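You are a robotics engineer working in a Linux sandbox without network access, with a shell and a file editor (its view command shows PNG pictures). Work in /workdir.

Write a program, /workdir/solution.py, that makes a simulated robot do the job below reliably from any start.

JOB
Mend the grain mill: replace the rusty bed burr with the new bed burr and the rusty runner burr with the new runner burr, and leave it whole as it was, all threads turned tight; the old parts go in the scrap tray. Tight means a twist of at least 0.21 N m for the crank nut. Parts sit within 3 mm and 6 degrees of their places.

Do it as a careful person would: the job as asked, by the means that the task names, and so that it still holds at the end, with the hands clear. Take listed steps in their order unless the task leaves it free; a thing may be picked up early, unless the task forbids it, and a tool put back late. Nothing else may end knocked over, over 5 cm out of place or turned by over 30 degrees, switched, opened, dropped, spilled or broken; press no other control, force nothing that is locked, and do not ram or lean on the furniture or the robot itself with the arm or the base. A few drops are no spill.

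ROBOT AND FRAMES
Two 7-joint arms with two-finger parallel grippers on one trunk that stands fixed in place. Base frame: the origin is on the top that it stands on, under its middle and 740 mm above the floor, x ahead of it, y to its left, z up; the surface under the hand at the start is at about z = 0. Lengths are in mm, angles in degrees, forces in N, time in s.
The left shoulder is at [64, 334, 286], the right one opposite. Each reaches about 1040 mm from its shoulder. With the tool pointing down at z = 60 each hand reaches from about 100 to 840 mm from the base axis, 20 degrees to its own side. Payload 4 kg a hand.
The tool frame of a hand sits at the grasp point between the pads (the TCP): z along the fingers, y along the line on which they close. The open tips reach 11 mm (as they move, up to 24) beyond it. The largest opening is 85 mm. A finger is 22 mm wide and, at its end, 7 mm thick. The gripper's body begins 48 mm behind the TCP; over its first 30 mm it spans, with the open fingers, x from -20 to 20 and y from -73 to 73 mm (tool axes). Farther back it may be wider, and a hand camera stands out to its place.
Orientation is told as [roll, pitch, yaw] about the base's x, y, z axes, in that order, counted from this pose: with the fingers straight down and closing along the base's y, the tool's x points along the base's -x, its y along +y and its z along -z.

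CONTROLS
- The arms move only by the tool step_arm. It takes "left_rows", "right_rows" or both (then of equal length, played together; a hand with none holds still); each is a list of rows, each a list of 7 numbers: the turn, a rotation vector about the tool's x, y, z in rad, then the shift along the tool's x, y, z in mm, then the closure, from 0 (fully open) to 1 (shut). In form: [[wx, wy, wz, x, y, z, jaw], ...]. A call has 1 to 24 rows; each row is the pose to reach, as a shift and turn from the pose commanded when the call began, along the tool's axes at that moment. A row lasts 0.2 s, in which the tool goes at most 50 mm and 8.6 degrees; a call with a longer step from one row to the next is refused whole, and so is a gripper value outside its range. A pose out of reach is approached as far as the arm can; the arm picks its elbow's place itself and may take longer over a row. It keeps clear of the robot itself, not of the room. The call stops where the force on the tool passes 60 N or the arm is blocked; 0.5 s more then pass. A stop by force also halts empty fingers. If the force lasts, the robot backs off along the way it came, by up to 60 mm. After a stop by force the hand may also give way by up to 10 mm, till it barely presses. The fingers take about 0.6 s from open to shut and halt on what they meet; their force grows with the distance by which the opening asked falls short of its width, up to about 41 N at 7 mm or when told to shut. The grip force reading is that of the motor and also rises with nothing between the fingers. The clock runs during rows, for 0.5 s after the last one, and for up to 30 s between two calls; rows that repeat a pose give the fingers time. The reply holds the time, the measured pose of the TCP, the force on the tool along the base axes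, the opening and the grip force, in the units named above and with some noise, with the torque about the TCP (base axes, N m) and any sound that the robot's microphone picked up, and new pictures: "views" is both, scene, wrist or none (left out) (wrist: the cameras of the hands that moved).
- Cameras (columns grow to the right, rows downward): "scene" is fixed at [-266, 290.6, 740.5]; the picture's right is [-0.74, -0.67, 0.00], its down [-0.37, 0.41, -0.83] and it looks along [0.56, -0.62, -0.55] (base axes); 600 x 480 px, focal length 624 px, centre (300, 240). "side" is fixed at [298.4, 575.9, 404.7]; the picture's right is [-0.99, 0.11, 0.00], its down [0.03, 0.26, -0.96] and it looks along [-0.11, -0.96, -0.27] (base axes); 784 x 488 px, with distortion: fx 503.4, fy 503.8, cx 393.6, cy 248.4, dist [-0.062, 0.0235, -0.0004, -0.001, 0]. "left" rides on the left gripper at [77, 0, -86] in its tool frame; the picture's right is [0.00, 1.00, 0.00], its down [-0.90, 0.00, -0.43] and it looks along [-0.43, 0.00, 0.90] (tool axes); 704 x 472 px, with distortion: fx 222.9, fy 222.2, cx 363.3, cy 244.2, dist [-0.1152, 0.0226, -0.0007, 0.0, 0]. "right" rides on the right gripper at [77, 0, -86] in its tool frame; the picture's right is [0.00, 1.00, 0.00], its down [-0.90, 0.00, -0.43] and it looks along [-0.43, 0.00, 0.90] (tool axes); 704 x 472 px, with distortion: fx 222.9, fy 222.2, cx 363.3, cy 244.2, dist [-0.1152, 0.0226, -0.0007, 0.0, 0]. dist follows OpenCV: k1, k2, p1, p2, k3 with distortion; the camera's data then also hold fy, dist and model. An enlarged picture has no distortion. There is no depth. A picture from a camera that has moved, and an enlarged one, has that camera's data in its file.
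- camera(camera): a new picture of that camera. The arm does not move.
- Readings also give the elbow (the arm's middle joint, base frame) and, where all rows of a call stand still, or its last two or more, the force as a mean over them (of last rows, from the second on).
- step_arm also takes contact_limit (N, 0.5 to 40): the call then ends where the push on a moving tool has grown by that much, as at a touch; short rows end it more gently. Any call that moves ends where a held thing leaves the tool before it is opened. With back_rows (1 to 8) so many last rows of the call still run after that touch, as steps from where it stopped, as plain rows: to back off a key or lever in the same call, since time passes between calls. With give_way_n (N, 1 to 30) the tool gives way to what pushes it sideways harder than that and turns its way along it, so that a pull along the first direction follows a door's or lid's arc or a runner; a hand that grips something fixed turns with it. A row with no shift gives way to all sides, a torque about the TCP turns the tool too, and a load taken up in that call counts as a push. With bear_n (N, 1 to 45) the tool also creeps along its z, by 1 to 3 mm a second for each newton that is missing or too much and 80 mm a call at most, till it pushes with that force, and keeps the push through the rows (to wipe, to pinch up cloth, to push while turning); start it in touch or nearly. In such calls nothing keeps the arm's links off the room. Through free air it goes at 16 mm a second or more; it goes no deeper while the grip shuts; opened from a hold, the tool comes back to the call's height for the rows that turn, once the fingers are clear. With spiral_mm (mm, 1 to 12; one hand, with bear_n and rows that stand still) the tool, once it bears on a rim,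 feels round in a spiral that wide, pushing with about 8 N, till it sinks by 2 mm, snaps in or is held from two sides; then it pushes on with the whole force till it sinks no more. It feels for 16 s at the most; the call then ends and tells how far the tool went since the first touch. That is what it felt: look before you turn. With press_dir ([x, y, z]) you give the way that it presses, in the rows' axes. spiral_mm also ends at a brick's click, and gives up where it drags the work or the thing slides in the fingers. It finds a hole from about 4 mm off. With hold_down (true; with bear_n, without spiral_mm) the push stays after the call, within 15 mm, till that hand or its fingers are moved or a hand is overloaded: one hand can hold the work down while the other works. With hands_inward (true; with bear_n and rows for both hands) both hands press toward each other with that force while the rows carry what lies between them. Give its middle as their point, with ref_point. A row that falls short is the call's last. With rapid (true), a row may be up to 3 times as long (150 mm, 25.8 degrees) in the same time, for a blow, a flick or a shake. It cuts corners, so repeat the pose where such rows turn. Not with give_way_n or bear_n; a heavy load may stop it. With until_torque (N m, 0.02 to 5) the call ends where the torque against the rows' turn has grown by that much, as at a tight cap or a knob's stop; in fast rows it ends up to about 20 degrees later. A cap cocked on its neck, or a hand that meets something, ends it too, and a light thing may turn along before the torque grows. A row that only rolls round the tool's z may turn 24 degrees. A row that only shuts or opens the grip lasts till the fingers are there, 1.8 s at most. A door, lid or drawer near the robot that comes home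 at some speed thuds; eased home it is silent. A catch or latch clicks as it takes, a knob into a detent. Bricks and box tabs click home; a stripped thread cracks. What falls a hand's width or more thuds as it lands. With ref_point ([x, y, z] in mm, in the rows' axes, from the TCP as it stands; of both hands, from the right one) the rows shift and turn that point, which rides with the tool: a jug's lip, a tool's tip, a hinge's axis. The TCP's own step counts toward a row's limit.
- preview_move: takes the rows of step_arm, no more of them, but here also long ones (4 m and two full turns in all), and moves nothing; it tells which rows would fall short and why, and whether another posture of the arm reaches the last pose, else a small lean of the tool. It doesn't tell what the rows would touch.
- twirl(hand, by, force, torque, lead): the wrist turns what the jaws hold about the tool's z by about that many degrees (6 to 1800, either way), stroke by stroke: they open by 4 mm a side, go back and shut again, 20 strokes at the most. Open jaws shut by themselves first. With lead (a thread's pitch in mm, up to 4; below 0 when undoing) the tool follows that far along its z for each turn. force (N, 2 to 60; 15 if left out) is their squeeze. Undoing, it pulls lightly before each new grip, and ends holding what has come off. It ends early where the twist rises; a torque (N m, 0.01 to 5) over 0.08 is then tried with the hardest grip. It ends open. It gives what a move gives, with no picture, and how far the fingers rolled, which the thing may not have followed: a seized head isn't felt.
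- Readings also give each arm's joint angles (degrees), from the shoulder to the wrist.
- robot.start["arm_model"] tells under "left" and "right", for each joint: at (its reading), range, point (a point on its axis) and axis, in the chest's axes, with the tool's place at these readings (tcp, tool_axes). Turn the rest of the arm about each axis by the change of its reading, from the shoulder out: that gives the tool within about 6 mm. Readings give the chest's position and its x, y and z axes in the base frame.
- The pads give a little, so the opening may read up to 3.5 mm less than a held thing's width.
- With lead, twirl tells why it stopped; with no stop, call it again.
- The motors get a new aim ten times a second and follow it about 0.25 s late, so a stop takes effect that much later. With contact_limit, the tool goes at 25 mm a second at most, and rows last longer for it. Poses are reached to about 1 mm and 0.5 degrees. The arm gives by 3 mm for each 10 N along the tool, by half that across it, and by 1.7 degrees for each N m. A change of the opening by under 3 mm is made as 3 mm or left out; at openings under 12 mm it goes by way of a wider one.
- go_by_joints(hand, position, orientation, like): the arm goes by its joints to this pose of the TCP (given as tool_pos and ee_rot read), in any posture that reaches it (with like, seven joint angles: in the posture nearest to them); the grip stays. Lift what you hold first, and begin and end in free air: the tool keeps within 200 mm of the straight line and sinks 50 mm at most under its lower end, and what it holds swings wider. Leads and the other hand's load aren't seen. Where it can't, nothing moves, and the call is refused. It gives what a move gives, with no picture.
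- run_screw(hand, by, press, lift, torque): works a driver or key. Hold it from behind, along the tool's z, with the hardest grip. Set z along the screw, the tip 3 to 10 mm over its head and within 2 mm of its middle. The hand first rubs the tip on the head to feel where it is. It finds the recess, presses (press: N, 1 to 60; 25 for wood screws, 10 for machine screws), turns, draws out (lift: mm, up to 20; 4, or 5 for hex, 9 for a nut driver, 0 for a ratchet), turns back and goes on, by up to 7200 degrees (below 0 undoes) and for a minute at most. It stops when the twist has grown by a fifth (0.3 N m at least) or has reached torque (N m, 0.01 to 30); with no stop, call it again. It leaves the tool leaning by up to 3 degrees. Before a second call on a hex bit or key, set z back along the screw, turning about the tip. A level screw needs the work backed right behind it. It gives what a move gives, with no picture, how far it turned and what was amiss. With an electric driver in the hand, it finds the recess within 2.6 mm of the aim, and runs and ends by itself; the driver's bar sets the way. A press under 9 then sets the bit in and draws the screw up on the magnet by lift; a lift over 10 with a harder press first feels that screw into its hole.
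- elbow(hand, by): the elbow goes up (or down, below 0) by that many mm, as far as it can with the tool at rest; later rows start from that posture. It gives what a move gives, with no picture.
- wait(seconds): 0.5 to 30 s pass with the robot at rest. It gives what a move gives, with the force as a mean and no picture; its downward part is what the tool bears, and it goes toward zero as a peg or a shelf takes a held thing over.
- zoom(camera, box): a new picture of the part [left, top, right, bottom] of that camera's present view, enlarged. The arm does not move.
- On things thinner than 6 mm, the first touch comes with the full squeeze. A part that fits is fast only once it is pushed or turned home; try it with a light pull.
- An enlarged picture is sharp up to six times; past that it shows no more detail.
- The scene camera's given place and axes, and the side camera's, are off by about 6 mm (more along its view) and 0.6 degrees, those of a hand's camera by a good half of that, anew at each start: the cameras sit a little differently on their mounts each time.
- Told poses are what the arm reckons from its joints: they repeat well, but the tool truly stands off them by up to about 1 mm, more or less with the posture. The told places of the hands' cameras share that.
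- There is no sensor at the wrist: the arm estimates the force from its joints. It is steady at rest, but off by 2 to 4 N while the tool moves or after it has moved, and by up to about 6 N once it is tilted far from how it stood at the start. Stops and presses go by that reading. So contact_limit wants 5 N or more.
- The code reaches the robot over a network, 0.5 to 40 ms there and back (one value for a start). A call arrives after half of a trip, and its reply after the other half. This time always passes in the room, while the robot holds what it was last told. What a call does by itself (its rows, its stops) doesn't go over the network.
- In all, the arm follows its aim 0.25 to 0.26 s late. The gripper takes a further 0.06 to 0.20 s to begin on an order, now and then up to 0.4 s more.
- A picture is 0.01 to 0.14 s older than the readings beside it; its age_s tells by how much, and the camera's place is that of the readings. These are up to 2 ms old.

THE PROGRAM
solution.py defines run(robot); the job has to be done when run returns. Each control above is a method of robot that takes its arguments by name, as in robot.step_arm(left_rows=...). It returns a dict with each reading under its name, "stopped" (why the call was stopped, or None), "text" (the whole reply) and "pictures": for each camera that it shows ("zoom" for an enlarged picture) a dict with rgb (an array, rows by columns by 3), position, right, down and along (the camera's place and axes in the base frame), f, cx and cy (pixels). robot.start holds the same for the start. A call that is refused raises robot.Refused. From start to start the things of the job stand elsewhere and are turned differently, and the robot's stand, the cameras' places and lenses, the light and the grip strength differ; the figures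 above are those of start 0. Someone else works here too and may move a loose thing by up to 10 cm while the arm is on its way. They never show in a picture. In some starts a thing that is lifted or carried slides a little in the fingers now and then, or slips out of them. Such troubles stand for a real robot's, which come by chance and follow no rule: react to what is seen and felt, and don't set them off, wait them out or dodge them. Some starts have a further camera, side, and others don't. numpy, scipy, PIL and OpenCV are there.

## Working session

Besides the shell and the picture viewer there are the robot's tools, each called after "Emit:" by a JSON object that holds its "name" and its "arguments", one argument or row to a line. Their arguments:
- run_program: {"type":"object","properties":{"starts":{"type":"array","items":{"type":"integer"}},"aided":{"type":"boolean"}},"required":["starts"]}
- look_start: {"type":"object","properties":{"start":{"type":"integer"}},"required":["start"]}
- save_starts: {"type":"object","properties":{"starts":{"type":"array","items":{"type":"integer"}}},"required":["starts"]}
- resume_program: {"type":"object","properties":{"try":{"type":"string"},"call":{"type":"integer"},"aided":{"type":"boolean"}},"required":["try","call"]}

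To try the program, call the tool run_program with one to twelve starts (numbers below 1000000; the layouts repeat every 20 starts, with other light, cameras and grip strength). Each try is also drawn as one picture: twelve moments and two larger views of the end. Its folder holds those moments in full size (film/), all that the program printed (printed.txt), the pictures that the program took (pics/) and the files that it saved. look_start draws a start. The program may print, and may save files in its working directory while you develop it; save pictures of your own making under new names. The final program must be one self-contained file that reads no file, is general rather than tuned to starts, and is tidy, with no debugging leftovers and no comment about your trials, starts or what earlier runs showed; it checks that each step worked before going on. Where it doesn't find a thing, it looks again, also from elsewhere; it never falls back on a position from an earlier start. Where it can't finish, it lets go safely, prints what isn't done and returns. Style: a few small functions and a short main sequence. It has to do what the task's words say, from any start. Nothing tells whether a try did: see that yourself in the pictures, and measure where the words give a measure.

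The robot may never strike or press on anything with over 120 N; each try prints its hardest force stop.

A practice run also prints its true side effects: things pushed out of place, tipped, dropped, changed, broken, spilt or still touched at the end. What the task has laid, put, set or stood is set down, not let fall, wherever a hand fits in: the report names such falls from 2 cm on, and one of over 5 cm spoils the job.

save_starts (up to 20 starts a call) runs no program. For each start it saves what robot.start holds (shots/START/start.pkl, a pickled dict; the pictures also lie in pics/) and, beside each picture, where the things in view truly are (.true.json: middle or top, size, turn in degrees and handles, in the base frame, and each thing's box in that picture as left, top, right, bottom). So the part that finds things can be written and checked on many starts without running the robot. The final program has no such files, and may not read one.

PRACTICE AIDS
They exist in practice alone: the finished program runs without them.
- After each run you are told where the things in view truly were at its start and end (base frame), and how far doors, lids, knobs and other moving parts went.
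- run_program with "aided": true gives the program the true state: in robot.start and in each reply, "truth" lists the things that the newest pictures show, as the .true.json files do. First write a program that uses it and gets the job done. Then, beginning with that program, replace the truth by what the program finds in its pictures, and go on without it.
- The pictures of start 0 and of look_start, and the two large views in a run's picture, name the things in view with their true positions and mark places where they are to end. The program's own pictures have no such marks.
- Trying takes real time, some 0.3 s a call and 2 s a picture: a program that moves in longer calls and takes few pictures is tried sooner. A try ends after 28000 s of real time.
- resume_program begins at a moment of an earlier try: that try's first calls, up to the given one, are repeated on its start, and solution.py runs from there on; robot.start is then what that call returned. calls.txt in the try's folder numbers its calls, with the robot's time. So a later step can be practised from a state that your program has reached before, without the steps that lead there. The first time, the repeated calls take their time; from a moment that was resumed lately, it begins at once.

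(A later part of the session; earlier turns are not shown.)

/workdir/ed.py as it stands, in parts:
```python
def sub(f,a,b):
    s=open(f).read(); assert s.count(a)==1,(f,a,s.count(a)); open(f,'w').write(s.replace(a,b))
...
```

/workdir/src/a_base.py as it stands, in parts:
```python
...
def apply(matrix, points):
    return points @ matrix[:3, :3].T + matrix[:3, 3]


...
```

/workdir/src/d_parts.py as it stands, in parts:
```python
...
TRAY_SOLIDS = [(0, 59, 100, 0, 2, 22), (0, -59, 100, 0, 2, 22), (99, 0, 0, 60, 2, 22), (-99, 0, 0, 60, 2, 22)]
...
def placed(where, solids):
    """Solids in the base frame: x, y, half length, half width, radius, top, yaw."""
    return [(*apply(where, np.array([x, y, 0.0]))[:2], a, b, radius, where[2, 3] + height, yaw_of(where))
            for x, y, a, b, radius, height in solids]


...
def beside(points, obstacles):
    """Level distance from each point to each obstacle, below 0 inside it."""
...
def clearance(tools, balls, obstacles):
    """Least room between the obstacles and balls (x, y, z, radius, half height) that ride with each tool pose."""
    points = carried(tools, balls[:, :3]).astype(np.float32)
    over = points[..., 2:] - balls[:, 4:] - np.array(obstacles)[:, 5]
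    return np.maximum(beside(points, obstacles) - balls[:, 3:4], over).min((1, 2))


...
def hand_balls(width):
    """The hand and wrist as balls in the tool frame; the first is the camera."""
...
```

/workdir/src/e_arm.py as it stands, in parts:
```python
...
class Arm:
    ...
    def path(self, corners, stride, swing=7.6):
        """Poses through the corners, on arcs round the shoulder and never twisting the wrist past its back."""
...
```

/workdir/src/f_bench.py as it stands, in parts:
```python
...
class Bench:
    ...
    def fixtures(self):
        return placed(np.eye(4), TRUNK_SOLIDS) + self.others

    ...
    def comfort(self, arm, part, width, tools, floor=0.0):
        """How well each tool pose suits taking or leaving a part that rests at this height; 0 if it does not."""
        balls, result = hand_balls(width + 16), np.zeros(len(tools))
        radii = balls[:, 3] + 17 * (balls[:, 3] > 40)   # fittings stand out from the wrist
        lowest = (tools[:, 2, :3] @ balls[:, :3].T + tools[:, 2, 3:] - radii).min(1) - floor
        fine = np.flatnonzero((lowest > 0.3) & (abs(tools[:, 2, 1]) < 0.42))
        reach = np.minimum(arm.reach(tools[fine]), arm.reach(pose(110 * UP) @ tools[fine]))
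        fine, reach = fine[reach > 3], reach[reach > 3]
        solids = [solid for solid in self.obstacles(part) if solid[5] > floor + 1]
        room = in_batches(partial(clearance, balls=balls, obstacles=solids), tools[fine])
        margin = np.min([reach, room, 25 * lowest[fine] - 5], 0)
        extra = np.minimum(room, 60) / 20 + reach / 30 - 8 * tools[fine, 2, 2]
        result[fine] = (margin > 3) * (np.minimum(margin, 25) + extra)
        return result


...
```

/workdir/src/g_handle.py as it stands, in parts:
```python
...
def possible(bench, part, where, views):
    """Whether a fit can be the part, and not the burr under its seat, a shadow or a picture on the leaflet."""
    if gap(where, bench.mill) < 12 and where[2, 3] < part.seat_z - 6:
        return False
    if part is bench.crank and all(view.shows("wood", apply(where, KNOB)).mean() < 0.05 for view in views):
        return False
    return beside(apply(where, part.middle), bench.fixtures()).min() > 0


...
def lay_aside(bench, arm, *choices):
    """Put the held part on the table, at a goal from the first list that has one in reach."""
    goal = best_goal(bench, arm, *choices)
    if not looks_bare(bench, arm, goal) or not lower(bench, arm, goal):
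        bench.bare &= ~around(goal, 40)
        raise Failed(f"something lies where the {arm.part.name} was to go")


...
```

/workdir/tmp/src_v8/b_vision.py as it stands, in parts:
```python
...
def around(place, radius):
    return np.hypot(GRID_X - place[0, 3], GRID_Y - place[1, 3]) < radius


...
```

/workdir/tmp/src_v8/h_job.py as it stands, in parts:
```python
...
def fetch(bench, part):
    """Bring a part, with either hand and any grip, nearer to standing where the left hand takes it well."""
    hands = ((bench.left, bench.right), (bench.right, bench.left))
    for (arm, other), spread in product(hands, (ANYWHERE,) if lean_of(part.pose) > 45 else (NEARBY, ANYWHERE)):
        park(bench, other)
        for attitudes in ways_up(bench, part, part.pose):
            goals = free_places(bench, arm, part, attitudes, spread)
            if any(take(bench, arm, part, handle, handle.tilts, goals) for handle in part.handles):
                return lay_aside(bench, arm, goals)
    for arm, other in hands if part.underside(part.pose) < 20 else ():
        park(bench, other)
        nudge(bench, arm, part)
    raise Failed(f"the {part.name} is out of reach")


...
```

```bash
cd /workdir && cat src/a_base.py src/d_parts.py src/e_arm.py; cat ed.py; cat build.py; cat mockall.sh
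```

```text
"""Mend the grain mill: swap both rusty burrs for the new ones and put it together again.

Lengths are in mm and angles in degrees, in the base frame. A pose is a 4 x 4 matrix. A part's
frame lies at the middle of its underside. A hand's heading is the way that its camera stands
out, and its tilt is how far the fingers point that way.
"""
from dataclasses import dataclass, field
from functools import cached_property, partial
from itertools import chain, product

import cv2
import numpy as np
from scipy.optimize import least_squares
from scipy.spatial import ConvexHull
from scipy.spatial.transform import Rotation

UP = np.array([0.0, 0.0, 1.0])
TIP_Z = 189.0      # top of the spindle
PLATE_Z = 81.0     # top of the mill's box
BASE_Z = 12.0      # top of the slab under that box
CELL = 2.5         # of the table maps
GRID_X, GRID_Y = np.meshgrid(np.arange(-100, 760, CELL), np.arange(-680, 680, CELL))
GRID = np.dstack([GRID_X, GRID_Y, 0 * GRID_X])


class Failed(Exception):
    """A step went wrong; it may work when it is started anew."""


class Hopeless(Exception):
    """The job cannot be finished."""


# ---------------------------------------------------------------- geometry

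def wrap(angle, period=360):
    return (angle + period / 2) % period - period / 2


def unit(heading):
    return np.array([np.cos(np.radians(heading)), np.sin(np.radians(heading)), 0.0 * heading])


def bearing(vector):
    return np.degrees(np.arctan2(vector[1], vector[0]))


def pose(position, yaw=0.0, pitch=0.0, roll=0.0):
    matrix = np.eye(4)
    matrix[:3, :3] = Rotation.from_euler("xyz", [roll, pitch, yaw], degrees=True).as_matrix()
    matrix[:3, 3] = position
    return matrix


def tool_pose(position, heading, tilt=0.0, roll=0.0):
    return pose(position, heading + 180, tilt, roll) @ np.diag([-1.0, 1.0, -1.0, 1.0])


def tool_angles(tool):
    """Heading, tilt and roll of a tool pose."""
    roll, tilt, yaw = Rotation.from_matrix(tool[:3, :3] * [-1, 1, -1]).as_euler("xyz", degrees=True)
    return yaw + 180, tilt, roll


def shifted(matrix, by):
    return pose(by) @ matrix


def apply(matrix, points):
    return points @ matrix[:3, :3].T + matrix[:3, 3]


def yaw_of(matrix):
    return bearing(matrix[:3, 0])


def lean_of(matrix):
    return np.degrees(np.arccos(np.clip(matrix[2, 2], -1, 1)))


def unlike(poses, others):
    """For each pose, 0 if it is one of the others, and nearly 1 once it is 50 mm or 25 degrees away from all."""
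    result = np.ones(poses.shape[:-2])
    for other in others:
        cosine = (np.einsum("...ij,ij->...", poses[..., :3, :3], other[:3, :3]) - 1) / 2
        result *= 1 - np.exp(-((poses - other)[..., :3, 3] ** 2).sum(-1) / 35 ** 2 - 20 * (1 - cosine))
    return result


def gap(a, b):
    """Level distance between two poses."""
    return np.linalg.norm(a[:2, 3] - b[:2, 3])

# ---------------------------------------------------------------- the things

@dataclass(eq=False)
class Handle:
    """A cylinder of a part that the fingers can take."""
    width: float
    tip_z: float        # height of the fingertips over its foot
    foot: np.ndarray = field(default_factory=lambda: np.eye(4))
    headings: tuple = tuple(range(0, 360, 10))
    tilts: tuple = tuple(range(-117, 118, 9))
    slant: float = 27   # the tilt from which on the fingertips reach past its axis
    offsets: tuple = (0,)   # of the fingers' middle from its axis

    def grips(self, **choice):
        """Tool poses on it, in the part's frame, for all or the chosen headings and tilts."""
        found, tip = [], finger_reach(self.width)
        for tilt, offset in product(choice.get("tilts", self.tilts), self.offsets):
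            tool, depth = tool_pose([0, 0, 0], 0, tilt), max(abs(tilt) - self.slant, 0) / 9
            on_axis = apply(tool, np.array([offset - np.clip(tilt / 9, -7, 7), 0, tip - depth]))
            lowest = apply(tool, np.array([[-11, 0, tip], [11, 0, tip]]))[:, 2].min()
            found.append(shifted(tool, [-on_axis[0], -on_axis[1], self.tip_z - lowest]))
        turns = np.array([self.foot @ pose([0, 0, 0], heading) for heading in choice.get("headings", self.headings)])
        return (turns[:, None] @ found).reshape(-1, 4, 4)


@dataclass(eq=False)
class Part:
    name: str
    colour: str
    seat_z: float       # height of its underside in the mill
    handles: list       # the first is the one to mount it by
    tilts: tuple        # of the hand that mounts it; a tilt lets the spindle pass the palm
    period: float       # the turn after which it looks the same, 0 if it is round
    solids: list        # upright prisms round it: x, half length, radius, height
    walls: list         # its round walls, the widest first: x, radius, bottom, top
    outline: np.ndarray
    pose: np.ndarray = None
    missing: bool = False   # then pose is only where it was last believed to be
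    yaw: float = 0.0        # of its seat
    pushed: list = field(default_factory=list)      # tool poses from which it has been pushed

    @property
    def height(self):
        return max(solid[3] for solid in self.solids)

    @property
    def radius(self):
        return self.solids[0][2]

    @property
    def middle(self):
        return self.solids[0][3] / 2 * UP

    @cached_property
    def core(self):
        """Points inside it."""
        return np.array([[x + a * np.cos(k), 0, height * (k % 3 + 1) / 4] + 0.7 * radius * unit(15 * k)
                         for x, a, radius, height in self.solids[:2] for k in range(24)])

    @cached_property
    def shell(self):
        """Its outermost points."""
        rims = [circle(radius, z, count=24)[:, :3] + [x, 0, 0] for x, radius, *ends in self.walls for z in ends]
        points = np.vstack([self.outline[:, :3], *rims])
        return points[ConvexHull(points).vertices]

    def balls(self, where):
        """Balls that cover it at a pose: x, y, z, radius and the half height that it fills when upright."""
        found = []
        for x, a, radius, height in self.solids:
            half = height / (2 + 2 * int(height / radius / 1.2))
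            for u, z in product(np.linspace(-a, a, a // 7 + 1), np.arange(half, height, 2 * half)):
                found.append((*apply(where, np.array([x + u, 0, z])), np.hypot(radius, half), half))
        return np.array(found)

    def hull(self, where):
        return apply(where, self.shell)

    def underside(self, where):
        return self.hull(where)[:, 2].min()

    def lose(self, where, how):
        self.pose, self.missing = where, True
        raise Failed(f"the {self.name} {how}")


def both_ways(width, tip_z, height, **more):
    return [Handle(width, tip_z, foot, **more) for foot in (np.eye(4), pose(height * UP, pitch=180))]


def bed_burr(name, colour):
    outline = np.vstack([circle(28.8, 12, 1, 1), circle(29, 0, -1, 1), box(18.5, 18.5, 12), box(18.5, 18.5, 0, -1)])
    return Part(name, colour, 92, both_ways(58, 1.2, 12), (27,), 90, [(0, 0, 29, 12)], [(0, 29, 0, 12)], outline)


def runner_burr(name, colour):
    outline = np.vstack([circle(28.6, 12, 1, 1), circle(29, 0, -1, 1, 20), circle(10, 58, 1, 1, 20), box(14, 14, 68),
                         circle(4.4, 68, count=20), circle(4.4, 0, -1, count=10)])
    return Part(name, colour, 104, [Handle(20, 31), Handle(58, -2)], (38, 20, 0), 90, [(0, 0, 29, 12), (0, 0, 10, 68)],
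                [(0, 29, 0, 12), (0, 10, 14, 58)], outline)


def mill_hopper():
    outline = np.vstack([circle(28.5, 77.7, 1, 1), circle(25.7, 77.7), circle(39, 0, -1, 1)])
    walls = [(0, 36, 4, 40), (0, 26.5, 49, 73)]
    return Part("hopper", "green", PLATE_Z, [Handle(57, 58)], (0,), 0, [(0, 0, 39, 77)], walls, outline)


def mill_crank():
    faces = [[circle(15, z, face, face < 0), box(14.5, 14.5, z, face)] for z, face in ((12, 1), (0, -1))]
    bar = [line([18, 8 * side, z], [x, 6.3 * side, z], face, (0, side * (face < 0), 0))
           for side in (-1, 1) for x, z, face in ((72, 7.5, 1), (92, 3.5, -1))]
    handles = [Handle(30, 2, headings=(-10, 0, 10), tilts=(0, 14, 28)),
               Handle(30, 2, headings=(165, 180, 195), tilts=(0, -14, -28)), Handle(22, 17, pose([85, 0, 0]), slant=54),
               Handle(22, 8, pose([85, 0, 40], pitch=180), (-10, 0, 10, 170, 180, 190), range(-36, 37, 9)),
               Handle(22, 6, pose([85, 0, 40], pitch=180), (80, 90, 100, 260, 270, 280), (-63, -54, 54, 63))]
    solids = [(0, 0, 15, 12), (45, 33, 8, 8), (85, 0, 11, 40)]
    return Part("crank", "black", 162, handles, (0,), 360, solids, [(0, 15, 0, 12), (85, 11, 18, 38)],
                np.vstack([*faces[0], *faces[1], *bar]))


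def crank_nut():
    outline = np.vstack([circle(4.3, 15), circle(14.3, 15), circle(14.3, 4, -1), circle(10, 0, -1), circle(4.3, 0, -1)])
    handles = both_ways(29, 3.5, 15) + both_ways(29, 2.5, 15, tilts=(-18, 0, 18), offsets=(-5, 5))
    walls = [(0, 14.7, 4, 15), (0, 10, 0, 4)]
    return Part("crank nut", "brass", 174, handles, (0,), 0, [(0, 0, 14.5, 15)], walls, outline)


def frame(length, width, band):
    outer, inner = (strip(-length - more, length + more, 0, width + more) for more in (band, 0))
    return lambda x, y: outer(x, y) & ~inner(x, y)


TIP = np.vstack([circle(3, 0), circle(4, -1, count=20)])
KNOB = circle(5, 28, count=8)[None, :, :3] + [85, 0, 0]     # points in the wooden knob of the crank
TRAY_RIM = box(199, 119, 22, count=20)
DISC_MARKS = [("steel", 12, ring(15, 27), 1), ("steel", 4, ring(34, 44), -1)]
MILL_MARKS = [("green", PLATE_Z, strip(-58, 58, 0, 58), 0.7), ("green", PLATE_Z, frame(68, 68, 20), -0.4),
              ("brass", TIP_Z, ring(5, 12), 0.3)]
TRAY_MARKS = [("steel", 10, strip(-88, 88, 0, 48), 0.7), ("steel", 15, frame(106, 66, 16), -0.7),
              ("wood", 10, strip(-88, 88, 0, 48), -0.3), ("wood", 15, frame(106, 66, 16), 0.3)]
LEAFLET_MARKS = [("paper", 8, strip(4, 16, 0, 205), 0.5), ("paper", 45, strip(30, 36, 0, 205), 0.2),
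                 ("wood", 0, strip(-22, -6, 0, 205), 0.3), ("paper", 0, strip(-22, -6, 0, 205), -0.3),
                 ("paper", 8, strip(4, 16, 220, 250), -0.3), ("paper", 45, strip(30, 36, 220, 250), -0.2)]

# Obstacles are upright prisms with rounded corners: x, y, half length, half width, radius, height.
MILL_SOLIDS = [(0, 0, 75, 80, 0, BASE_Z + 3), (0, 0, 60, 64, 0, PLATE_Z), (0, 0, 0, 0, 33, 92), (0, 0, 0, 0, 13, 104),
               (0, 0, 0, 0, 4, TIP_Z)]
TRAY_SOLIDS = [(0, 59, 100, 0, 2, 22), (0, -59, 100, 0, 2, 22), (99, 0, 0, 60, 2, 22), (-99, 0, 0, 60, 2, 22)]
TRAY_INSIDE = [(0, 0, 100, 60, 0, 22)]
LEAFLET_SOLIDS = [(100 + 9 * k, 0, 100 - 9 * k, 212, 0, 25 * k + 18) for k in range(11)]
TRUNK_SOLIDS = [(60, 330, 0, 0, 50, 999), (60, -330, 0, 0, 50, 999), (0, 0, 0, 0, 48, 110), (-20, 0, 90, 35, 0, 130),
                (-60, 0, 65, 0, 22, 200), (-80, 0, 65, 0, 22, 300), (-100, 0, 65, 0, 22, 999)]


def placed(where, solids):
    """Solids in the base frame: x, y, half length, half width, radius, top, yaw."""
    return [(*apply(where, np.array([x, y, 0.0]))[:2], a, b, radius, where[2, 3] + height, yaw_of(where))
            for x, y, a, b, radius, height in solids]


def bounds(part):
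    """A part as obstacles."""
    if lean_of(part.pose) < 10:
        return placed(part.pose, [(x, 0, a, 0, radius, height) for x, a, radius, height in part.solids])
    return [(x, y, 0, 0, radius, z + radius, 0) for x, y, z, radius, _ in part.balls(part.pose)]


def beside(points, obstacles):
    """Level distance from each point to each obstacle, below 0 inside it."""
    x, y, a, b, radius, _, yaw = np.array(obstacles, np.float32).T
    dx, dy = points[..., :1] - x, points[..., 1:2] - y
    c, s = np.cos(np.radians(yaw)), np.sin(np.radians(yaw))
    u, v = abs(c * dx + s * dy) - a, abs(c * dy - s * dx) - b
    return np.where(np.minimum(u, v) > 0, np.hypot(u, v), np.maximum(u, v)) - radius


def pared(obstacles, points):
    """The obstacles, made slimmer where they overlap points at which something else has been seen."""
    obstacles = np.array(obstacles)
    depths = -beside(points, obstacles) * (points[:, 2:] < obstacles[:, 5] - 4)
    obstacles[:, 4] -= np.clip(depths.max(0), 0, 10)
    return list(obstacles)


def clearance(tools, balls, obstacles):
    """Least room between the obstacles and balls (x, y, z, radius, half height) that ride with each tool pose."""
    points = carried(tools, balls[:, :3]).astype(np.float32)
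    over = points[..., 2:] - balls[:, 4:] - np.array(obstacles)[:, 5]
    return np.maximum(beside(points, obstacles) - balls[:, 3:4], over).min((1, 2))


def finger_reach(width):
    return np.interp(width, [17, 29, 42, 59, 72, 85], [24.7, 24, 22.6, 19.6, 16, 11])


def hand_balls(width):
    """The hand and wrist as balls in the tool frame; the first is the camera."""
    tip, half = finger_reach(width), width / 2
    balls = [(77, 0, -100, 28), (0, 0, -62, 20), (0, 0, -100, 42), (0, 0, -135, 42)]
    balls += [(0, 0, z, 48) for z in range(-170, -330, -38)]
    for side in (-1, 1):
        balls += [(x, side * (half + 4), tip - back, 4) for x in (-7, 7) for back in (4, 15, 27)]
        balls += [(0, side * (half + 12), tip - 42, 13), (0, side * (half / 2 + 32), -62, 20),
                  (45, side * 20, -160, 32)]
    return np.array([(*ball, ball[3]) for ball in balls], float)
# ---------------------------------------------------------------- an arm

TIME_LIMIT = 2600.0
UPPER_ARM, FOREARM, HAND = 420.8, 314.3, 309.5


class Arm:
    def __init__(self, robot, side):
        self.robot, self.side, self.reading = robot, side, robot.start
        self.sign = 1 if side == "left" else -1
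        self.shoulder = np.array([*robot.start["arm_model"][side]["point"][0][:2], 0]) + robot.start["chest position"]
        self.mount = np.zeros(6)
        self.opening = 85.0
        self.part, self.hold = None, None   # what it holds, and its pose in the tool frame
        self.width = 0.0                    # of that part between the fingers
        self.parked = self.slipped = False
        self.refused = []                   # tool poses that it could not get to
        self.start_tool, self.lens = self.tool, robot.start["pictures"][side]
        self.tint = tint_of(self.lens)

    def read(self, name):
        return np.array(self.reading[f"{self.side}_{name}"], float)

    @property
    def tool(self):
        roll, tilt, yaw = self.read("ee_rot")
        return tool_pose(self.read("tool_pos"), yaw + 180, tilt, roll)

    def call(self, control, **arguments):
        """Run a control that moves the arm; tells whether it was stopped early."""
        try:
            self.reading = getattr(self.robot, control)(**arguments)
        except self.robot.Refused as refusal:
            raise Failed(f"the {self.side} arm refused a move: {refusal}") from refusal
        LOGCALL(self, control, arguments)  # DEV
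        if self.part and not self.feels(self.width):
            part, self.part, self.slipped = self.part, None, True
            part.lose(self.tool @ self.hold, "slipped in the fingers")
        return bool(self.reading["stopped"])

    def feels(self, width):
        return abs(self.read("grip_width") - width + 1) < 3.5 and self.read("finger_force") > 10

    def rows(self, tools):
        steps = np.linalg.inv(self.tool) @ np.array(tools)
        turns = Rotation.from_matrix(steps[:, :3, :3]).as_rotvec()
        return np.c_[turns, steps[:, :3, 3], np.full(len(steps), 1 - self.opening / 85)].tolist()

    def step(self, rows, **options):
        return self.call("step_arm", **{f"{self.side}_rows": rows}, **options)

    def polar(self, tool):
        heading, tilt, roll = tool_angles(tool)
        offset = tool[:3, 3] - self.shoulder
        azimuth = bearing(offset)
        return np.array([azimuth, np.hypot(*offset[:2]), tool[2, 3], wrap(heading - azimuth), tilt, roll])

    def from_polar(self, azimuth, radius, z, turn=0.0, tilt=0.0, roll=0.0):
        return tool_pose(self.shoulder * [1, 1, 0] + radius * unit(azimuth) + z * UP, azimuth + turn, tilt, roll)

    def path(self, corners, stride, swing=7.6):
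        """Poses through the corners, on arcs round the shoulder and never twisting the wrist past its back."""
        poses = []
        for start, end in zip(corners, corners[1:]):
            a, b = self.polar(start), self.polar(end)
            d = b - a
            length = np.linalg.norm([np.radians(d[0]) * max(a[1], b[1]), d[1], d[2]])
            count = int(max(length / stride, np.hypot(abs(d[0] + d[3]) + abs(d[5]), d[4]) / swing)) + 1
            poses += [self.from_polar(*(a + d * k / count)) for k in range(1, count + 1)]
        return poses

    def move(self, *corners, stride=40.0, **options):
        """Go through the corners; tells whether the hand was stopped or fell short."""
        poses = self.path([self.tool, *[corner for corner in corners for _ in range(2)][:-1]], stride)
        for first in range(0, len(poses), 22):
            some = poses[first:first + 22]
            if self.step(self.rows(some), **options) or np.linalg.norm((self.tool - some[-1])[:3, 3]) > 8:
                return True
        return False

    def settle(self, tool):
        """Take out what is left of the way to a pose."""
        if np.linalg.norm(self.tool[:3, 3] - tool[:3, 3]) > 1.3:
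            self.move(tool, stride=10)

    def rise(self, by, stride=20.0):
        return self.move(shifted(self.tool, by * UP), stride=stride)

    def grip(self, opening):
        self.opening = float(np.clip(opening, 0, 85))
        self.step([[0, 0, 0, 0, 0, 0, 1 - self.opening / 85]] * 2)

    def reach(self, tools):
        """Margin of each tool pose to the ends of the arm's reach, to its easy turns and to the mast."""
        wrists = tools[:, :3, 3] - HAND * tools[:, :3, 2] - self.shoulder
        distance, azimuth = np.linalg.norm(wrists, axis=1), bearing(wrists.T)
        sag = np.arccos(np.clip((distance ** 2 + FOREARM ** 2 - UPPER_ARM ** 2) / (2 * distance * FOREARM), -1, 1))
        slope = np.arcsin(wrists[:, 2] / distance) - sag
        forearms = np.cos(slope) * unit(azimuth) + np.outer(UP, np.sin(slope))
        forearms = np.einsum("ik,kij->jk", forearms, tools[:, :3, :3])
        bend, twist = np.degrees(np.arccos(np.clip(forearms[2], -1, 1))), bearing(forearms)
        turn = wrap(bearing(tools[:, :3, 0].T) - azimuth)
        past_mast = np.where(-self.sign * wrists[:, 1] > 300, 45 + wrists[:, 0] * 330 / (abs(wrists[:, 1]) + 1), 99)
        level = np.minimum(400 * (0.42 - abs(tools[:, 2, 1])), 600 * (-0.12 - tools[:, 2, 2]))
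        return np.min([distance - 258, 716 - distance, 125 - abs(turn), 150 - abs(twist), 4 * (bend - 8),
                       3 * (118 - bend), past_mast, level], 0) / 2

    def trust(self, tools):
        """Near 0 for tool poses like one that it could not get to, else 1."""
        return unlike(tools, self.refused)

    def can_follow(self, *corners):
        paths = (self.path([self.tool, *corners], stride, stride / 4) for stride in (120, 180, 270, 400, 999))
        rows = self.rows(next(path for path in paths if len(path) <= 24))
        try:
            answer = self.robot.preview_move(**{f"{self.side}_rows": rows})["text"]
        except self.robot.Refused as refusal:
            answer = str(refusal)
        LOGPIC(self, {}), LOG("preview", len(rows), answer[:300])  # DEV
        return "every row is in reach" in answer

    def unfold(self, azimuth, radius, z):
        """Go high over the table, with the elbow up and the wrist untwisted."""
        self.refused.clear()
        self.call("go_by_joints", hand=self.side, position=self.from_polar(azimuth, radius, z)[:3, 3].tolist(),
                  orientation=[0, 0, float(wrap(azimuth + 180))], like=[-self.sign * azimuth, 0, 0, 90, 0, 90, 0])

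    def straighten(self):
        """Rise from where it is stuck and unfold there."""
        azimuth, radius, z = self.polar(self.tool)[:3]
        self.rise(max(330 - z, 1))
        self.unfold(np.clip(azimuth, -75, 75), np.clip(radius, 300, 420), 400)

    def view(self, picture):
        return View({**picture, "rgb": (picture["rgb"] / self.tint).astype(np.float32)}, self.mount)

    def look(self):
        reply = self.robot.camera(camera=self.side)
        LOGPIC(self, reply)  # DEV
        return self.view(reply["pictures"][self.side])

    def zoom(self, points, margin):
        """An enlarged picture of these points, or None if they are out of view."""
        moved, lens = self.tool @ np.linalg.inv(self.start_tool), self.lens
        axes = {key: moved[:3, :3] @ lens[key] for key in ("right", "down", "along")}
        view = View({**lens, **axes, "position": apply(moved, np.array(lens["position"]))}, self.mount)
        pixels, pad = view.project(points), margin * view.scale(points.mean(0))
        low = np.maximum(pixels.min(0) - pad, 0)
        high = np.minimum(pixels.max(0) + pad, np.array(view.rgb.shape[1::-1]) - 1)
        if pad < 0 or (high - low).min() < 8:
            return None
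        reply = self.robot.zoom(camera=self.side, box=[int(v) for v in (*low, *high)])
        LOGPIC(self, reply)  # DEV
        return self.view(reply["pictures"]["zoom"])
def sub(f,a,b):
    s=open(f).read(); assert s.count(a)==1,(f,a,s.count(a)); open(f,'w').write(s.replace(a,b))
def between(f,a,b,new):
    s=open(f).read(); i=s.index(a); j=s.index(b,i); open(f,'w').write(s[:i]+new+s[j:])
A,B,C,D,E,F,G,H=('/workdir/src/'+n+'.py' for n in ('a_base','b_vision','c_fit','d_parts','e_arm','f_bench','g_handle','h_job'))
import sys,glob,re
dev=len(sys.argv)>1
out=''
for f in sorted(glob.glob('src/[a-y]_*.py')):
    if f.endswith('_dev.py') and not dev: continue
    out+=open(f).read().rstrip('\n')+'\n\n\n'
if not dev: out=''.join(l for l in out.splitlines(True) if not l.rstrip().endswith('# DEV'))
out=out.rstrip('\n')+'\n'
if len(sys.argv)>2: out+='\n'+open(sys.argv[2]).read()
open('solution.py','w').write(out)
compile(out,'solution.py','exec'); print(len(out.splitlines()),'lines')
(python3 t_mock.py 0 1 2 3 4 5 6 7 8 9 > tmp/m1.txt 2>&1 & python3 t_mock.py 10 11 12 13 14 15 16 17 18 19 > tmp/m2.txt 2>&1; wait); cat tmp/m1.txt tmp/m2.txt | grep -v "^t " | paste - - | sed 's/the mill is mended/ok/' | cut -c1-220
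```

```bash
cd /workdir && cat > tmp/e_v9b.py <<'EOF'
import sys; sys.path.insert(0,'/workdir')
from ed import *
sub(F,"""        fine, reach = fine[reach > 3], reach[reach > 3]
""","""        pinches_tray = clearance(tools[fine], hand_balls(width - 8), placed(self.tray, TRAY_SOLIDS)) < 0
        fine, reach = (values[(reach > 3) & ~pinches_tray] for values in (fine, reach))
""")
sub(H,"""                return lay_aside(bench, arm, goals)
    for arm, other in hands if""","""                return lay_aside(bench, arm, goals)
            bench.bare &= ~around(part.pose, 20)    # no place to put it back
    for arm, other in hands if""")
sub(G,"""    return beside(apply(where, part.middle), bench.fixtures()).min() > 0
""","""    return beside(apply(where, part.middle), bench.others + placed(np.eye(4), POSTS)).min() > 0
""")
sub(D,"""TRUNK_SOLIDS = [(60, 330, 0, 0, 50, 999), (60, -330, 0, 0, 50, 999), (0, 0, 0, 0, 48, 110), (-20, 0, 90, 35, 0, 130),
                (-60, 0, 65, 0, 22, 200), (-80, 0, 65, 0, 22, 300), (-100, 0, 65, 0, 22, 999)]
""","""POSTS = [(60, 330, 0, 0, 50, 999), (60, -330, 0, 0, 50, 999), (0, 0, 0, 0, 48, 110)]    # on which the robot stands
TRUNK_SOLIDS = [*POSTS, (-20, 0, 90, 35, 0, 130), (-60, 0, 65, 0, 22, 200), (-80, 0, 65, 0, 22, 300),
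                (-100, 0, 65, 0, 22, 999)]
""")
EOF
python3 tmp/e_v9b.py && python3 build.py dev && time sh mockall.sh
```

```text
1847 lines
0 ok	    calls 208 reach 99 10s cl:34 hl:34 rr:30 rb:21 nb:20 nr:34 hl:34 cl:34 cn:43 travel 20.0
1 ok	    calls 219 reach 99 10s cl:35 hl:34 rr:30 rb:21 nb:43 nb:22 nr:34 hl:34 cl:35 cn:43 travel 20.0
2 ok	    calls 222 reach 99 16s cl:34 hl:17 rr:30 rb:21 nb:16 nb:22 nr:34 hl:34 cl:34 cn:43 travel 20.0
3 ok	    calls 222 reach 99 11s cl:36 hl:33 rr:30 rb:20 nb:31 nb:22 nr:31 hl:33 cl:36 cn:43 travel 20.0
4 ok	    calls 210 reach 99 10s cl:35 hl:26 rr:30 rb:20 nb:20 nr:35 hl:34 cl:36 cn:43 travel 20.0
5 ok	    calls 221 reach 99 13s cl:28 hl:33 rr:30 rb:21 nb:26 nb:21 nr:31 hl:33 cl:36 cn:43 travel 20.0
6 ok	    calls 223 reach 99 35s cl:23 hl:33 rr:29 rb:20 nb:24 nb:23 nr:34 hl:33 cl:36 cn:42 travel 14.0
7 ok	    calls 219 reach 99 9s cl:36 hl:34 rr:30 rb:21 nb:31 nb:22 nr:35 hl:34 cl:36 cn:43 travel 20.0
8 ok	    calls 224 reach 99 28s cl:29 hl:25 rr:29 rb:20 nb:22 nb:19 nr:34 hl:34 cl:36 cn:43 travel 20.0
9 ok	    calls 224 reach 99 16s cl:27 hl:34 rr:28 rb:20 nb:29 nb:21 nr:34 hl:34 cl:36 cn:43 travel 19.0
10 ok	    calls 218 reach 99 8s cl:36 hl:34 rr:30 rb:21 nb:34 nb:21 nr:33 hl:34 cl:36 cn:42 travel 20.0
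11 ok	    calls 221 reach 99 11s cl:36 hl:33 rr:30 rb:20 nb:38 nb:23 nr:34 hl:33 cl:36 cn:43 travel 20.0
12 ok	    calls 221 reach 99 23s cl:35 hl:34 rr:30 rb:21 nb:30 nb:24 nr:35 hl:34 cl:35 cn:43 travel 20.0
13 ok	    calls 223 reach 99 15s cl:20 hl:34 rr:29 rb:20 nb:33 nb:23 nr:35 hl:34 cl:36 cn:43 travel 20.0
14 ok	    calls 224 reach 99 10s cl:36 hl:34 rr:30 rb:20 nb:24 nb:21 nr:35 hl:34 cl:36 cn:43 travel 20.0
15 ok	    calls 222 reach 99 13s cl:35 hl:28 rr:30 rb:21 nb:26 nb:22 nr:34 hl:34 cl:35 cn:43 travel 20.0
16 ok	    calls 222 reach 99 14s cl:36 hl:33 rr:30 rb:20 nb:36 nb:22 nr:34 hl:33 cl:36 cn:43 travel 20.0
17 ok	    calls 221 reach 99 13s cl:36 hl:34 rr:30 rb:21 nb:21 nb:23 nr:25 hl:34 cl:36 cn:43 travel 20.0
18 ok	    calls 221 reach 99 11s cl:35 hl:34 rr:30 rb:21 nb:24 nb:22 nr:35 hl:34 cl:36 cn:43 travel 20.0
19 ok	    calls 220 reach 99 9s cl:36 hl:34 rr:29 rb:20 nb:36 nb:23 nr:30 hl:34 cl:36 cn:43 travel 20.0
real	2m41.944s
user	4m12.680s
sys	0m1.393s
```

```bash
cd /workdir && sed -n 1,60p t_mc.py | cut -c1-200; (ROLL=1 timeout 500 python3 t_mc.py 11 14 nut0 nut90 nut180 > tmp/mc1.txt 2>&1 & ROLL=1 timeout 500 python3 t_mc.py 12 14 > tmp/mc2.txt 2>&1; wait); cut -c1-180 tmp/mc1.txt | tail -20; cut -c1-180 tmp/mc2.txt | tail -20
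```

```text
# Monte Carlo of planning after a drop: python3 t_mc.py seed count [kinds]
import sys,copy,random
src=open('t_mock.py').read(); src=src[:src.index('for K in [int')]
src=src.replace("if W[2,3]<floor: s.state[x]=shifted(T,(floor-W[2,3])*UP)","if arm.part.underside(W)<floor: s.state[x]=shifted(T,(floor-arm.part.underside(W))*UP)")
exec(src)
def examine(bench,part,point,floor):
    park(bench,bench.right); R=shifted(part.pose,-part.pose[:3,3]); R=rest(part,R); part.pose=shifted(R,part.pose[:3,3]*[1,1,0]-part.underside(R)*UP); part.missing=False; return 1,part.pose
search=lambda b,p:examine(b,p,None,0)
rng=random.Random(int(sys.argv[1]))
KINDS={'runner112':('new_runner',dict(pitch=111)),'oldrunner':('old_runner',dict(pitch=111)),'hopper93':('hopper',dict(pitch=93)),'hopper103':('hopper',dict(pitch=103)),'crank82':('crank',None),'crank
 'bed0':('new_bed',{}),'nut0':('nut',{}),'crank0':('crank',{}),'hopper0':('hopper',{}),'runner0':('new_runner',{})}
def rest(part,R):
    h=ConvexHull(part.shell); n=h.equations[:,:3]; c=h.points[h.simplices]; n=n[np.linalg.norm(np.cross(c[:,1]-c[:,0],c[:,2]-c[:,0]),axis=1)>(700 if part.name=='crank' else 0)]; k=(R[:3,:3]@n.T)[2].ar
    if np.linalg.norm(ax)>1e-6: M[:3,:3]=Rotation.from_rotvec(ax/np.linalg.norm(ax)*np.arccos(-a[2])).as_matrix()
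    return M@R
for it in range(int(sys.argv[2])):
  for kind in sys.argv[3:] or KINDS:
    K=rng.randrange(20); _LOG=open('mc%s.txt'%sys.argv[1],'w'); r=Mock(K); b=Bench(Arm(r,'left'),Arm(r,'right')); survey(b); name,ang=KINDS[kind]; part=getattr(b,name)
    order=[b.nut,b.crank,b.hopper]; late=part in (b.new_bed,b.new_runner,b.old_runner) or rng.random()<.5 or ang=={}
    for p in order:
        if p is part and not late: break
        p.pose=pose([0,0,0]); p.missing=True; p.pose=rng.choice(free_places(b,b.left,p)); p.missing=False
    if late:
        b.old_runner.pose=b.tray@pose([-40,0,2]); b.old_bed.pose=b.tray@pose([40,0,2]) if part is not b.old_runner else b.old_bed.pose
        for p in [b.new_bed,b.new_runner,b.hopper,b.crank,b.nut]:
            if p is part or part is b.old_runner: break
            p.pose=b.seat(p)
    a=part.pose[:3,3]*[1,1,0]; m=b.mill[:3,3]; part.missing=True
    while True:
        R=pose([0,0,0],rng.uniform(0,360))@rest(part,pose([0,0,0],**(ang if ang is not None else dict(roll=rng.choice([-82,82])))))@pose([0,0,0],rng.uniform(0,360)*(part is not b.crank))
        q=a+(m-a)*rng.random()+np.array([rng.gauss(0,70),rng.gauss(0,70),0]); W=shifted(R,q-part.underside(R)*UP)
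        if beside(np.vstack([part.hull(W),apply(W,part.core)]),b.obstacles(part)).min()>1 and q[0]>-40: break
    if os.environ.get('ROLL'):
        O=[o for o in b.obstacles(part) if o[0]>=0 or o[1]]; O=[o for o in O if o[3]!=212]+[(o[0],o[1],*o[2:]) for o in O if o[3]==212][:1]; W0=W
        for tr in range(200):
            d=unit(rng.uniform(0,360)); W=W0
            for st in range(70):
                H=np.vstack([part.hull(shifted(W,3*d)),apply(shifted(W,3*d),part.core)]); D=beside(H,O); D[:,-1]+=.72*H[:,2]
                if D.min()<0: break
                W=shifted(W,3*d)
            if D.min()<0 and W[0,3]>-40: break
    part.pose,part.missing=W,False; near=beside(part.hull(W),b.obstacles(part)).min(); t=time.time(); r.t=11; first=[p.pose.copy() for p in b.parts]
    action=scrap if part is b.old_runner else take_off if not late else (lambda b,p:pick_up(b,p,seats(b,p)))
    try: persist(b,action,part); res='ok'
    except (Failed,Hopeless) as e: res='FAIL '+str(e)
    _LOG.close(); L=open('mc%s.txt'%sys.argv[1]).read().split('\n'); pl=[(l.split(),n.split()) for l,n in zip(L,L[1:]) if l.startswith('plan')]
    print(kind,'K',K,P(W),'mill',np.round(m[:2]),'near %.0f'%near,res,'|',' '.join('%s%s'%('R' if 'right' in w else '',n[1][:2] if n and n[0]=='try' else '-') for w,n in pl),'| nudges %d'%sum(l.starts
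    if res!='ok': pickle.dump((b.mill,b.tray,b.others,first,name,K,late),open('fail_%s_%s_%d.pkl'%(kind,sys.argv[1],it),'wb'))
nut0 K 14 (149.9 42.4 0.0 y16.2 l0.0) mill [240. -30.] near 0 ok | 24 43 | nudges 0 | far 197 | room 20.0 reach 99 1s
the crank nut is out of reach
the crank nut is out of reach
the crank nut is out of reach
the crank nut is out of reach
the crank nut is out of reach
the crank nut is out of reach
the crank nut is out of reach
the crank nut is out of reach
the crank nut is out of reach
the crank nut is out of reach
the crank nut is out of reach
the crank nut is out of reach
nut90 K 14 (79.1 -261.4 14.7 y-55.6 l90.0) mill [240. -30.] near 0 FAIL it keeps going wrong |  | nudges 0 | far 0 | room 20.0 reach 99 425s
nut180 K 16 (254.8 -20.9 15.0 y115.7 l180.0) mill [340.  70.] near 1 ok | 8. 23 43 | nudges 0 | far 583 | room 20.0 reach 99 36s
nut0 K 2 (200.8 -82.5 0.0 y-59.1 l0.0) mill [ 240. -180.] near 3 ok | 21 42 | nudges 0 | far 185 | room 20.0 reach 99 1s
crank82 K 1 (358.9 -37.8 15.0 y-3.9 l90.0) mill [ 290. -130.] near 0 ok | 13 | nudges 0 | far 532 | room 20.0 reach 99 1s
crank163 K 0 (99.4 -135.9 15.0 y-169.3 l90.0) mill [ 190. -180.] near 1 ok | - 16 15 | nudges 0 | far 638 | room 20.0 reach 99 9s
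the crank nut had to be pushed clear
nut90 K 10 (450.7 -238.1 14.7 y42.6 l90.0) mill [ 240. -180.] near -0 ok | - - 39 8. | nudges 1 | far 555 | room 20.0 reach 99 39s
the crank nut had to be pushed clear
nut180 K 1 (198.9 -102.6 15.0 y-103.7 l180.0) mill [ 290. -130.] near 1 ok | - - - - - - - - R12 25 | nudges 1 | far 424 | room 20.0 reach 99 131s
bed180 K 14 (151.5 75.6 12.0 y68.2 l180.0) mill [240. -30.] near 1 ok | R20 26 21 | nudges 0 | far 527 | room 15.0 reach 99 57s
bed0 K 3 (108.4 264.7 0.0 y29.7 l0.0) mill [340.  70.] near 2 ok | 29 22 | nudges 0 | far 396 | room 4.0 reach 99 9s
nut0 K 4 (253.8 -34.6 0.0 y-27.5 l0.0) mill [ 190. -130.] near 1 ok | 26 43 | nudges 0 | far 309 | room 20.0 reach 99 1s
crank0 K 19 (351.3 65.6 0.7 y94.8 l2.8) mill [340. -30.] near 1 ok | 51 35 | nudges 0 | far 198 | room 20.0 reach 99 2s
hopper0 K 5 (192.1 -60.2 0.0 y66.2 l0.0) mill [ 190. -180.] near 1 ok | 28 | nudges 0 | far 0 | room 20.0 reach 99 0s
runner0 K 19 (179.5 -11.7 0.0 y50.7 l0.0) mill [340. -30.] near 0 ok | 34 | nudges 0 | far 0 | room 20.0 reach 99 0s
runner112 K 8 (302.8 203.8 32.5 y50.7 l111.4) mill [140. -30.] near 1 ok | - 12 - 16 33 | nudges 0 | far 511 | room 13.0 reach 99 29s
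oldrunner K 7 (201.4 -334.3 33.2 y78.3 l111.4) mill [ 240. -130.] near 3 ok | - - 32 18 22 | nudges 0 | far 397 | room 20.0 reach 99 15s
the hopper had to be pushed clear
hopper93 K 18 (80.3 -196.7 38.9 y60.4 l94.3) mill [ 290. -130.] near 2 ok | - 23 25 33 | nudges 1 | far 231 | room 6.0 reach 99 48s
hopper103 K 10 (205.2 -42.5 43.0 y-7.9 l101.2) mill [ 240. -180.] near 0 ok | 20 34 | nudges 0 | far 250 | room 20.0 reach 99 2s
crank82 K 19 (222.5 148.7 15.0 y132.4 l90.0) mill [340. -30.] near 3 ok | 23 | nudges 0 | far 235 | room 20.0 reach 99 4s
the crank had to be pushed clear
crank163 K 1 (54.0 -25.2 15.0 y-133.3 l90.0) mill [ 290. -130.] near -11 ok | - - 49 13 | nudges 1 | far 448 | room 20.0 reach 99 13s
```

```bash
cd /workdir && grep -n "pinches_tray\|POSTS\|no place to put it back" src/*.py; ls -t fail_* | head -3; pgrep -fa python | head; cat t_fail4.py | cut -c1-220
```

```text
src/d_parts.py:152:POSTS = [(60, 330, 0, 0, 50, 999), (60, -330, 0, 0, 50, 999), (0, 0, 0, 0, 48, 110)]    # on which the robot stands
src/d_parts.py:153:TRUNK_SOLIDS = [*POSTS, (-20, 0, 90, 35, 0, 130), (-60, 0, 65, 0, 22, 200), (-80, 0, 65, 0, 22, 300),
src/f_bench.py:56:        pinches_tray = clearance(tools[fine], hand_balls(width - 8), placed(self.tray, TRAY_SOLIDS)) < 0
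src/f_bench.py:57:        fine, reach = (values[(reach > 3) & ~pinches_tray] for values in (fine, reach))
src/g_handle.py:104:    return beside(apply(where, part.middle), bench.others + placed(np.eye(4), POSTS)).min() > 0
src/h_job.py:100:            bench.bare &= ~around(part.pose, 20)    # no place to put it back
# replay a failed MC case from its first state
import sys
src=open('t_mc.py').read(); a=src.index('for it in range'); sys.argv=[sys.argv[0],'99']+sys.argv[1:]
exec(src[:a])
for f in sys.argv[2:]:
    mill,tray,others,poses,name,K,late,*bare=pickle.load(open(f,'rb')); _LOG=sys.stdout; r=Mock(K); b=Bench(Arm(r,'left'),Arm(r,'right')); survey(b); r.t=11
    for p,w in zip(b.parts,poses): p.pose=w
    if bare: b.mill,b.tray,b.others,b.bare=mill,tray,others,bare[0]
    part=getattr(b,name); print('==',f,K,P(part.pose),'mill',mill[:2,3])
    action=scrap if part is b.old_runner else take_off if not late else (lambda b,p:pick_up(b,p,seats(b,p)))
    try: persist(b,action,part); print('ok')
    except (Failed,Hopeless) as e: print('FAIL',e)ls: cannot access 'fail_*': No such file or directory
```

```bash
cd /workdir && ls | head -80; ls tmp | head -80; tail -c 300 t_mc.py
```

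```text
build.py
calib_test.py
dims.py
e9.py
ed.py
ex1.py
ex2.py
ex3.py
ex4.py
ex5.py
ex6.py
f4.sh
lg.py
lgs.sh
lib0.py
lib1.py
mcsum.sh
mockall.sh
mont.py
pics
runs
shots
solution.py
src
start0
stats.py
summ.py
t_250.py
t_250b.py
t_250c.py
t_250d.py
t_cases.py
t_cast.py
t_cast2.py
t_cast3.py
t_cast4.py
t_coarse.py
t_dims.py
t_elist.py
t_escore.py
t_exam.py
t_face.py
t_fail.py
t_fail2.py
t_fail3.py
t_fail4.py
t_feat.py
t_feat2.py
t_fit.py
t_free.py
t_hold.py
t_hw.py
t_leads.py
t_like.py
t_like2.py
t_mc.py
t_mock.py
t_mockdrop.py
t_moved.py
t_pl2.py
t_plot.py
t_poss.py
t_real.py
t_ref.py
t_sdata.py
t_search.py
t_sight.py
t_slide.py
t_survey.py
t_tmp.py
t_tmp2.py
t_tray.py
t_trayfit.py
t_w.py
t_wood.py
t_wood2.py
tl.py
tmp
viz.py
a.png
all_left.png
all_right.png
all_scene.png
all_side.png
b.png
dbg.py
dbg_append.py
e1.py
e_v9b.py
elist013.pkl
ex
ex0.txt
ex1.txt
ex2
f0.txt
f1.txt
faces.jpg
h2.py
h_drop.py
h_drop2.py
h_drop3.py
h_wall.py
held_014_0.pkl
held_014_1.pkl
l0.txt
l1.txt
layouts.txt
like0.txt
like1.txt
like_a.py
m.png
m1.txt
m2.txt
m250.png
m250b.png
m250c.png
map.png
mc1.txt
mc2.txt
mock
o1.txt
o2.txt
off
plot.png
refs.pkl
s0.txt
s1.txt
searches.pkl
sight_rows.pkl
solution_v8_clean.py
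src_v1
src_v2
src_v3
src_v4
src_v5
src_v6
src_v6b
src_v7
src_v7b
src_v8
t1.py
v1.png
w0.png
w0.txt
w1.png
w1.txt
x0.txt
x1.txt
x_keep.py
x_tw.py
ith('set down')],default=0),'| room',min([float(l.split()[2]) for l in L if l.startswith('travel')],default=99),'reach',round(r.minroom),'%.0fs'%(time.time()-t),flush=True)
    if res!='ok': pickle.dump((b.mill,b.tray,b.others,first,name,K,late),open('fail_%s_%s_%d.pkl'%(kind,sys.argv[1],it),'wb'))
```

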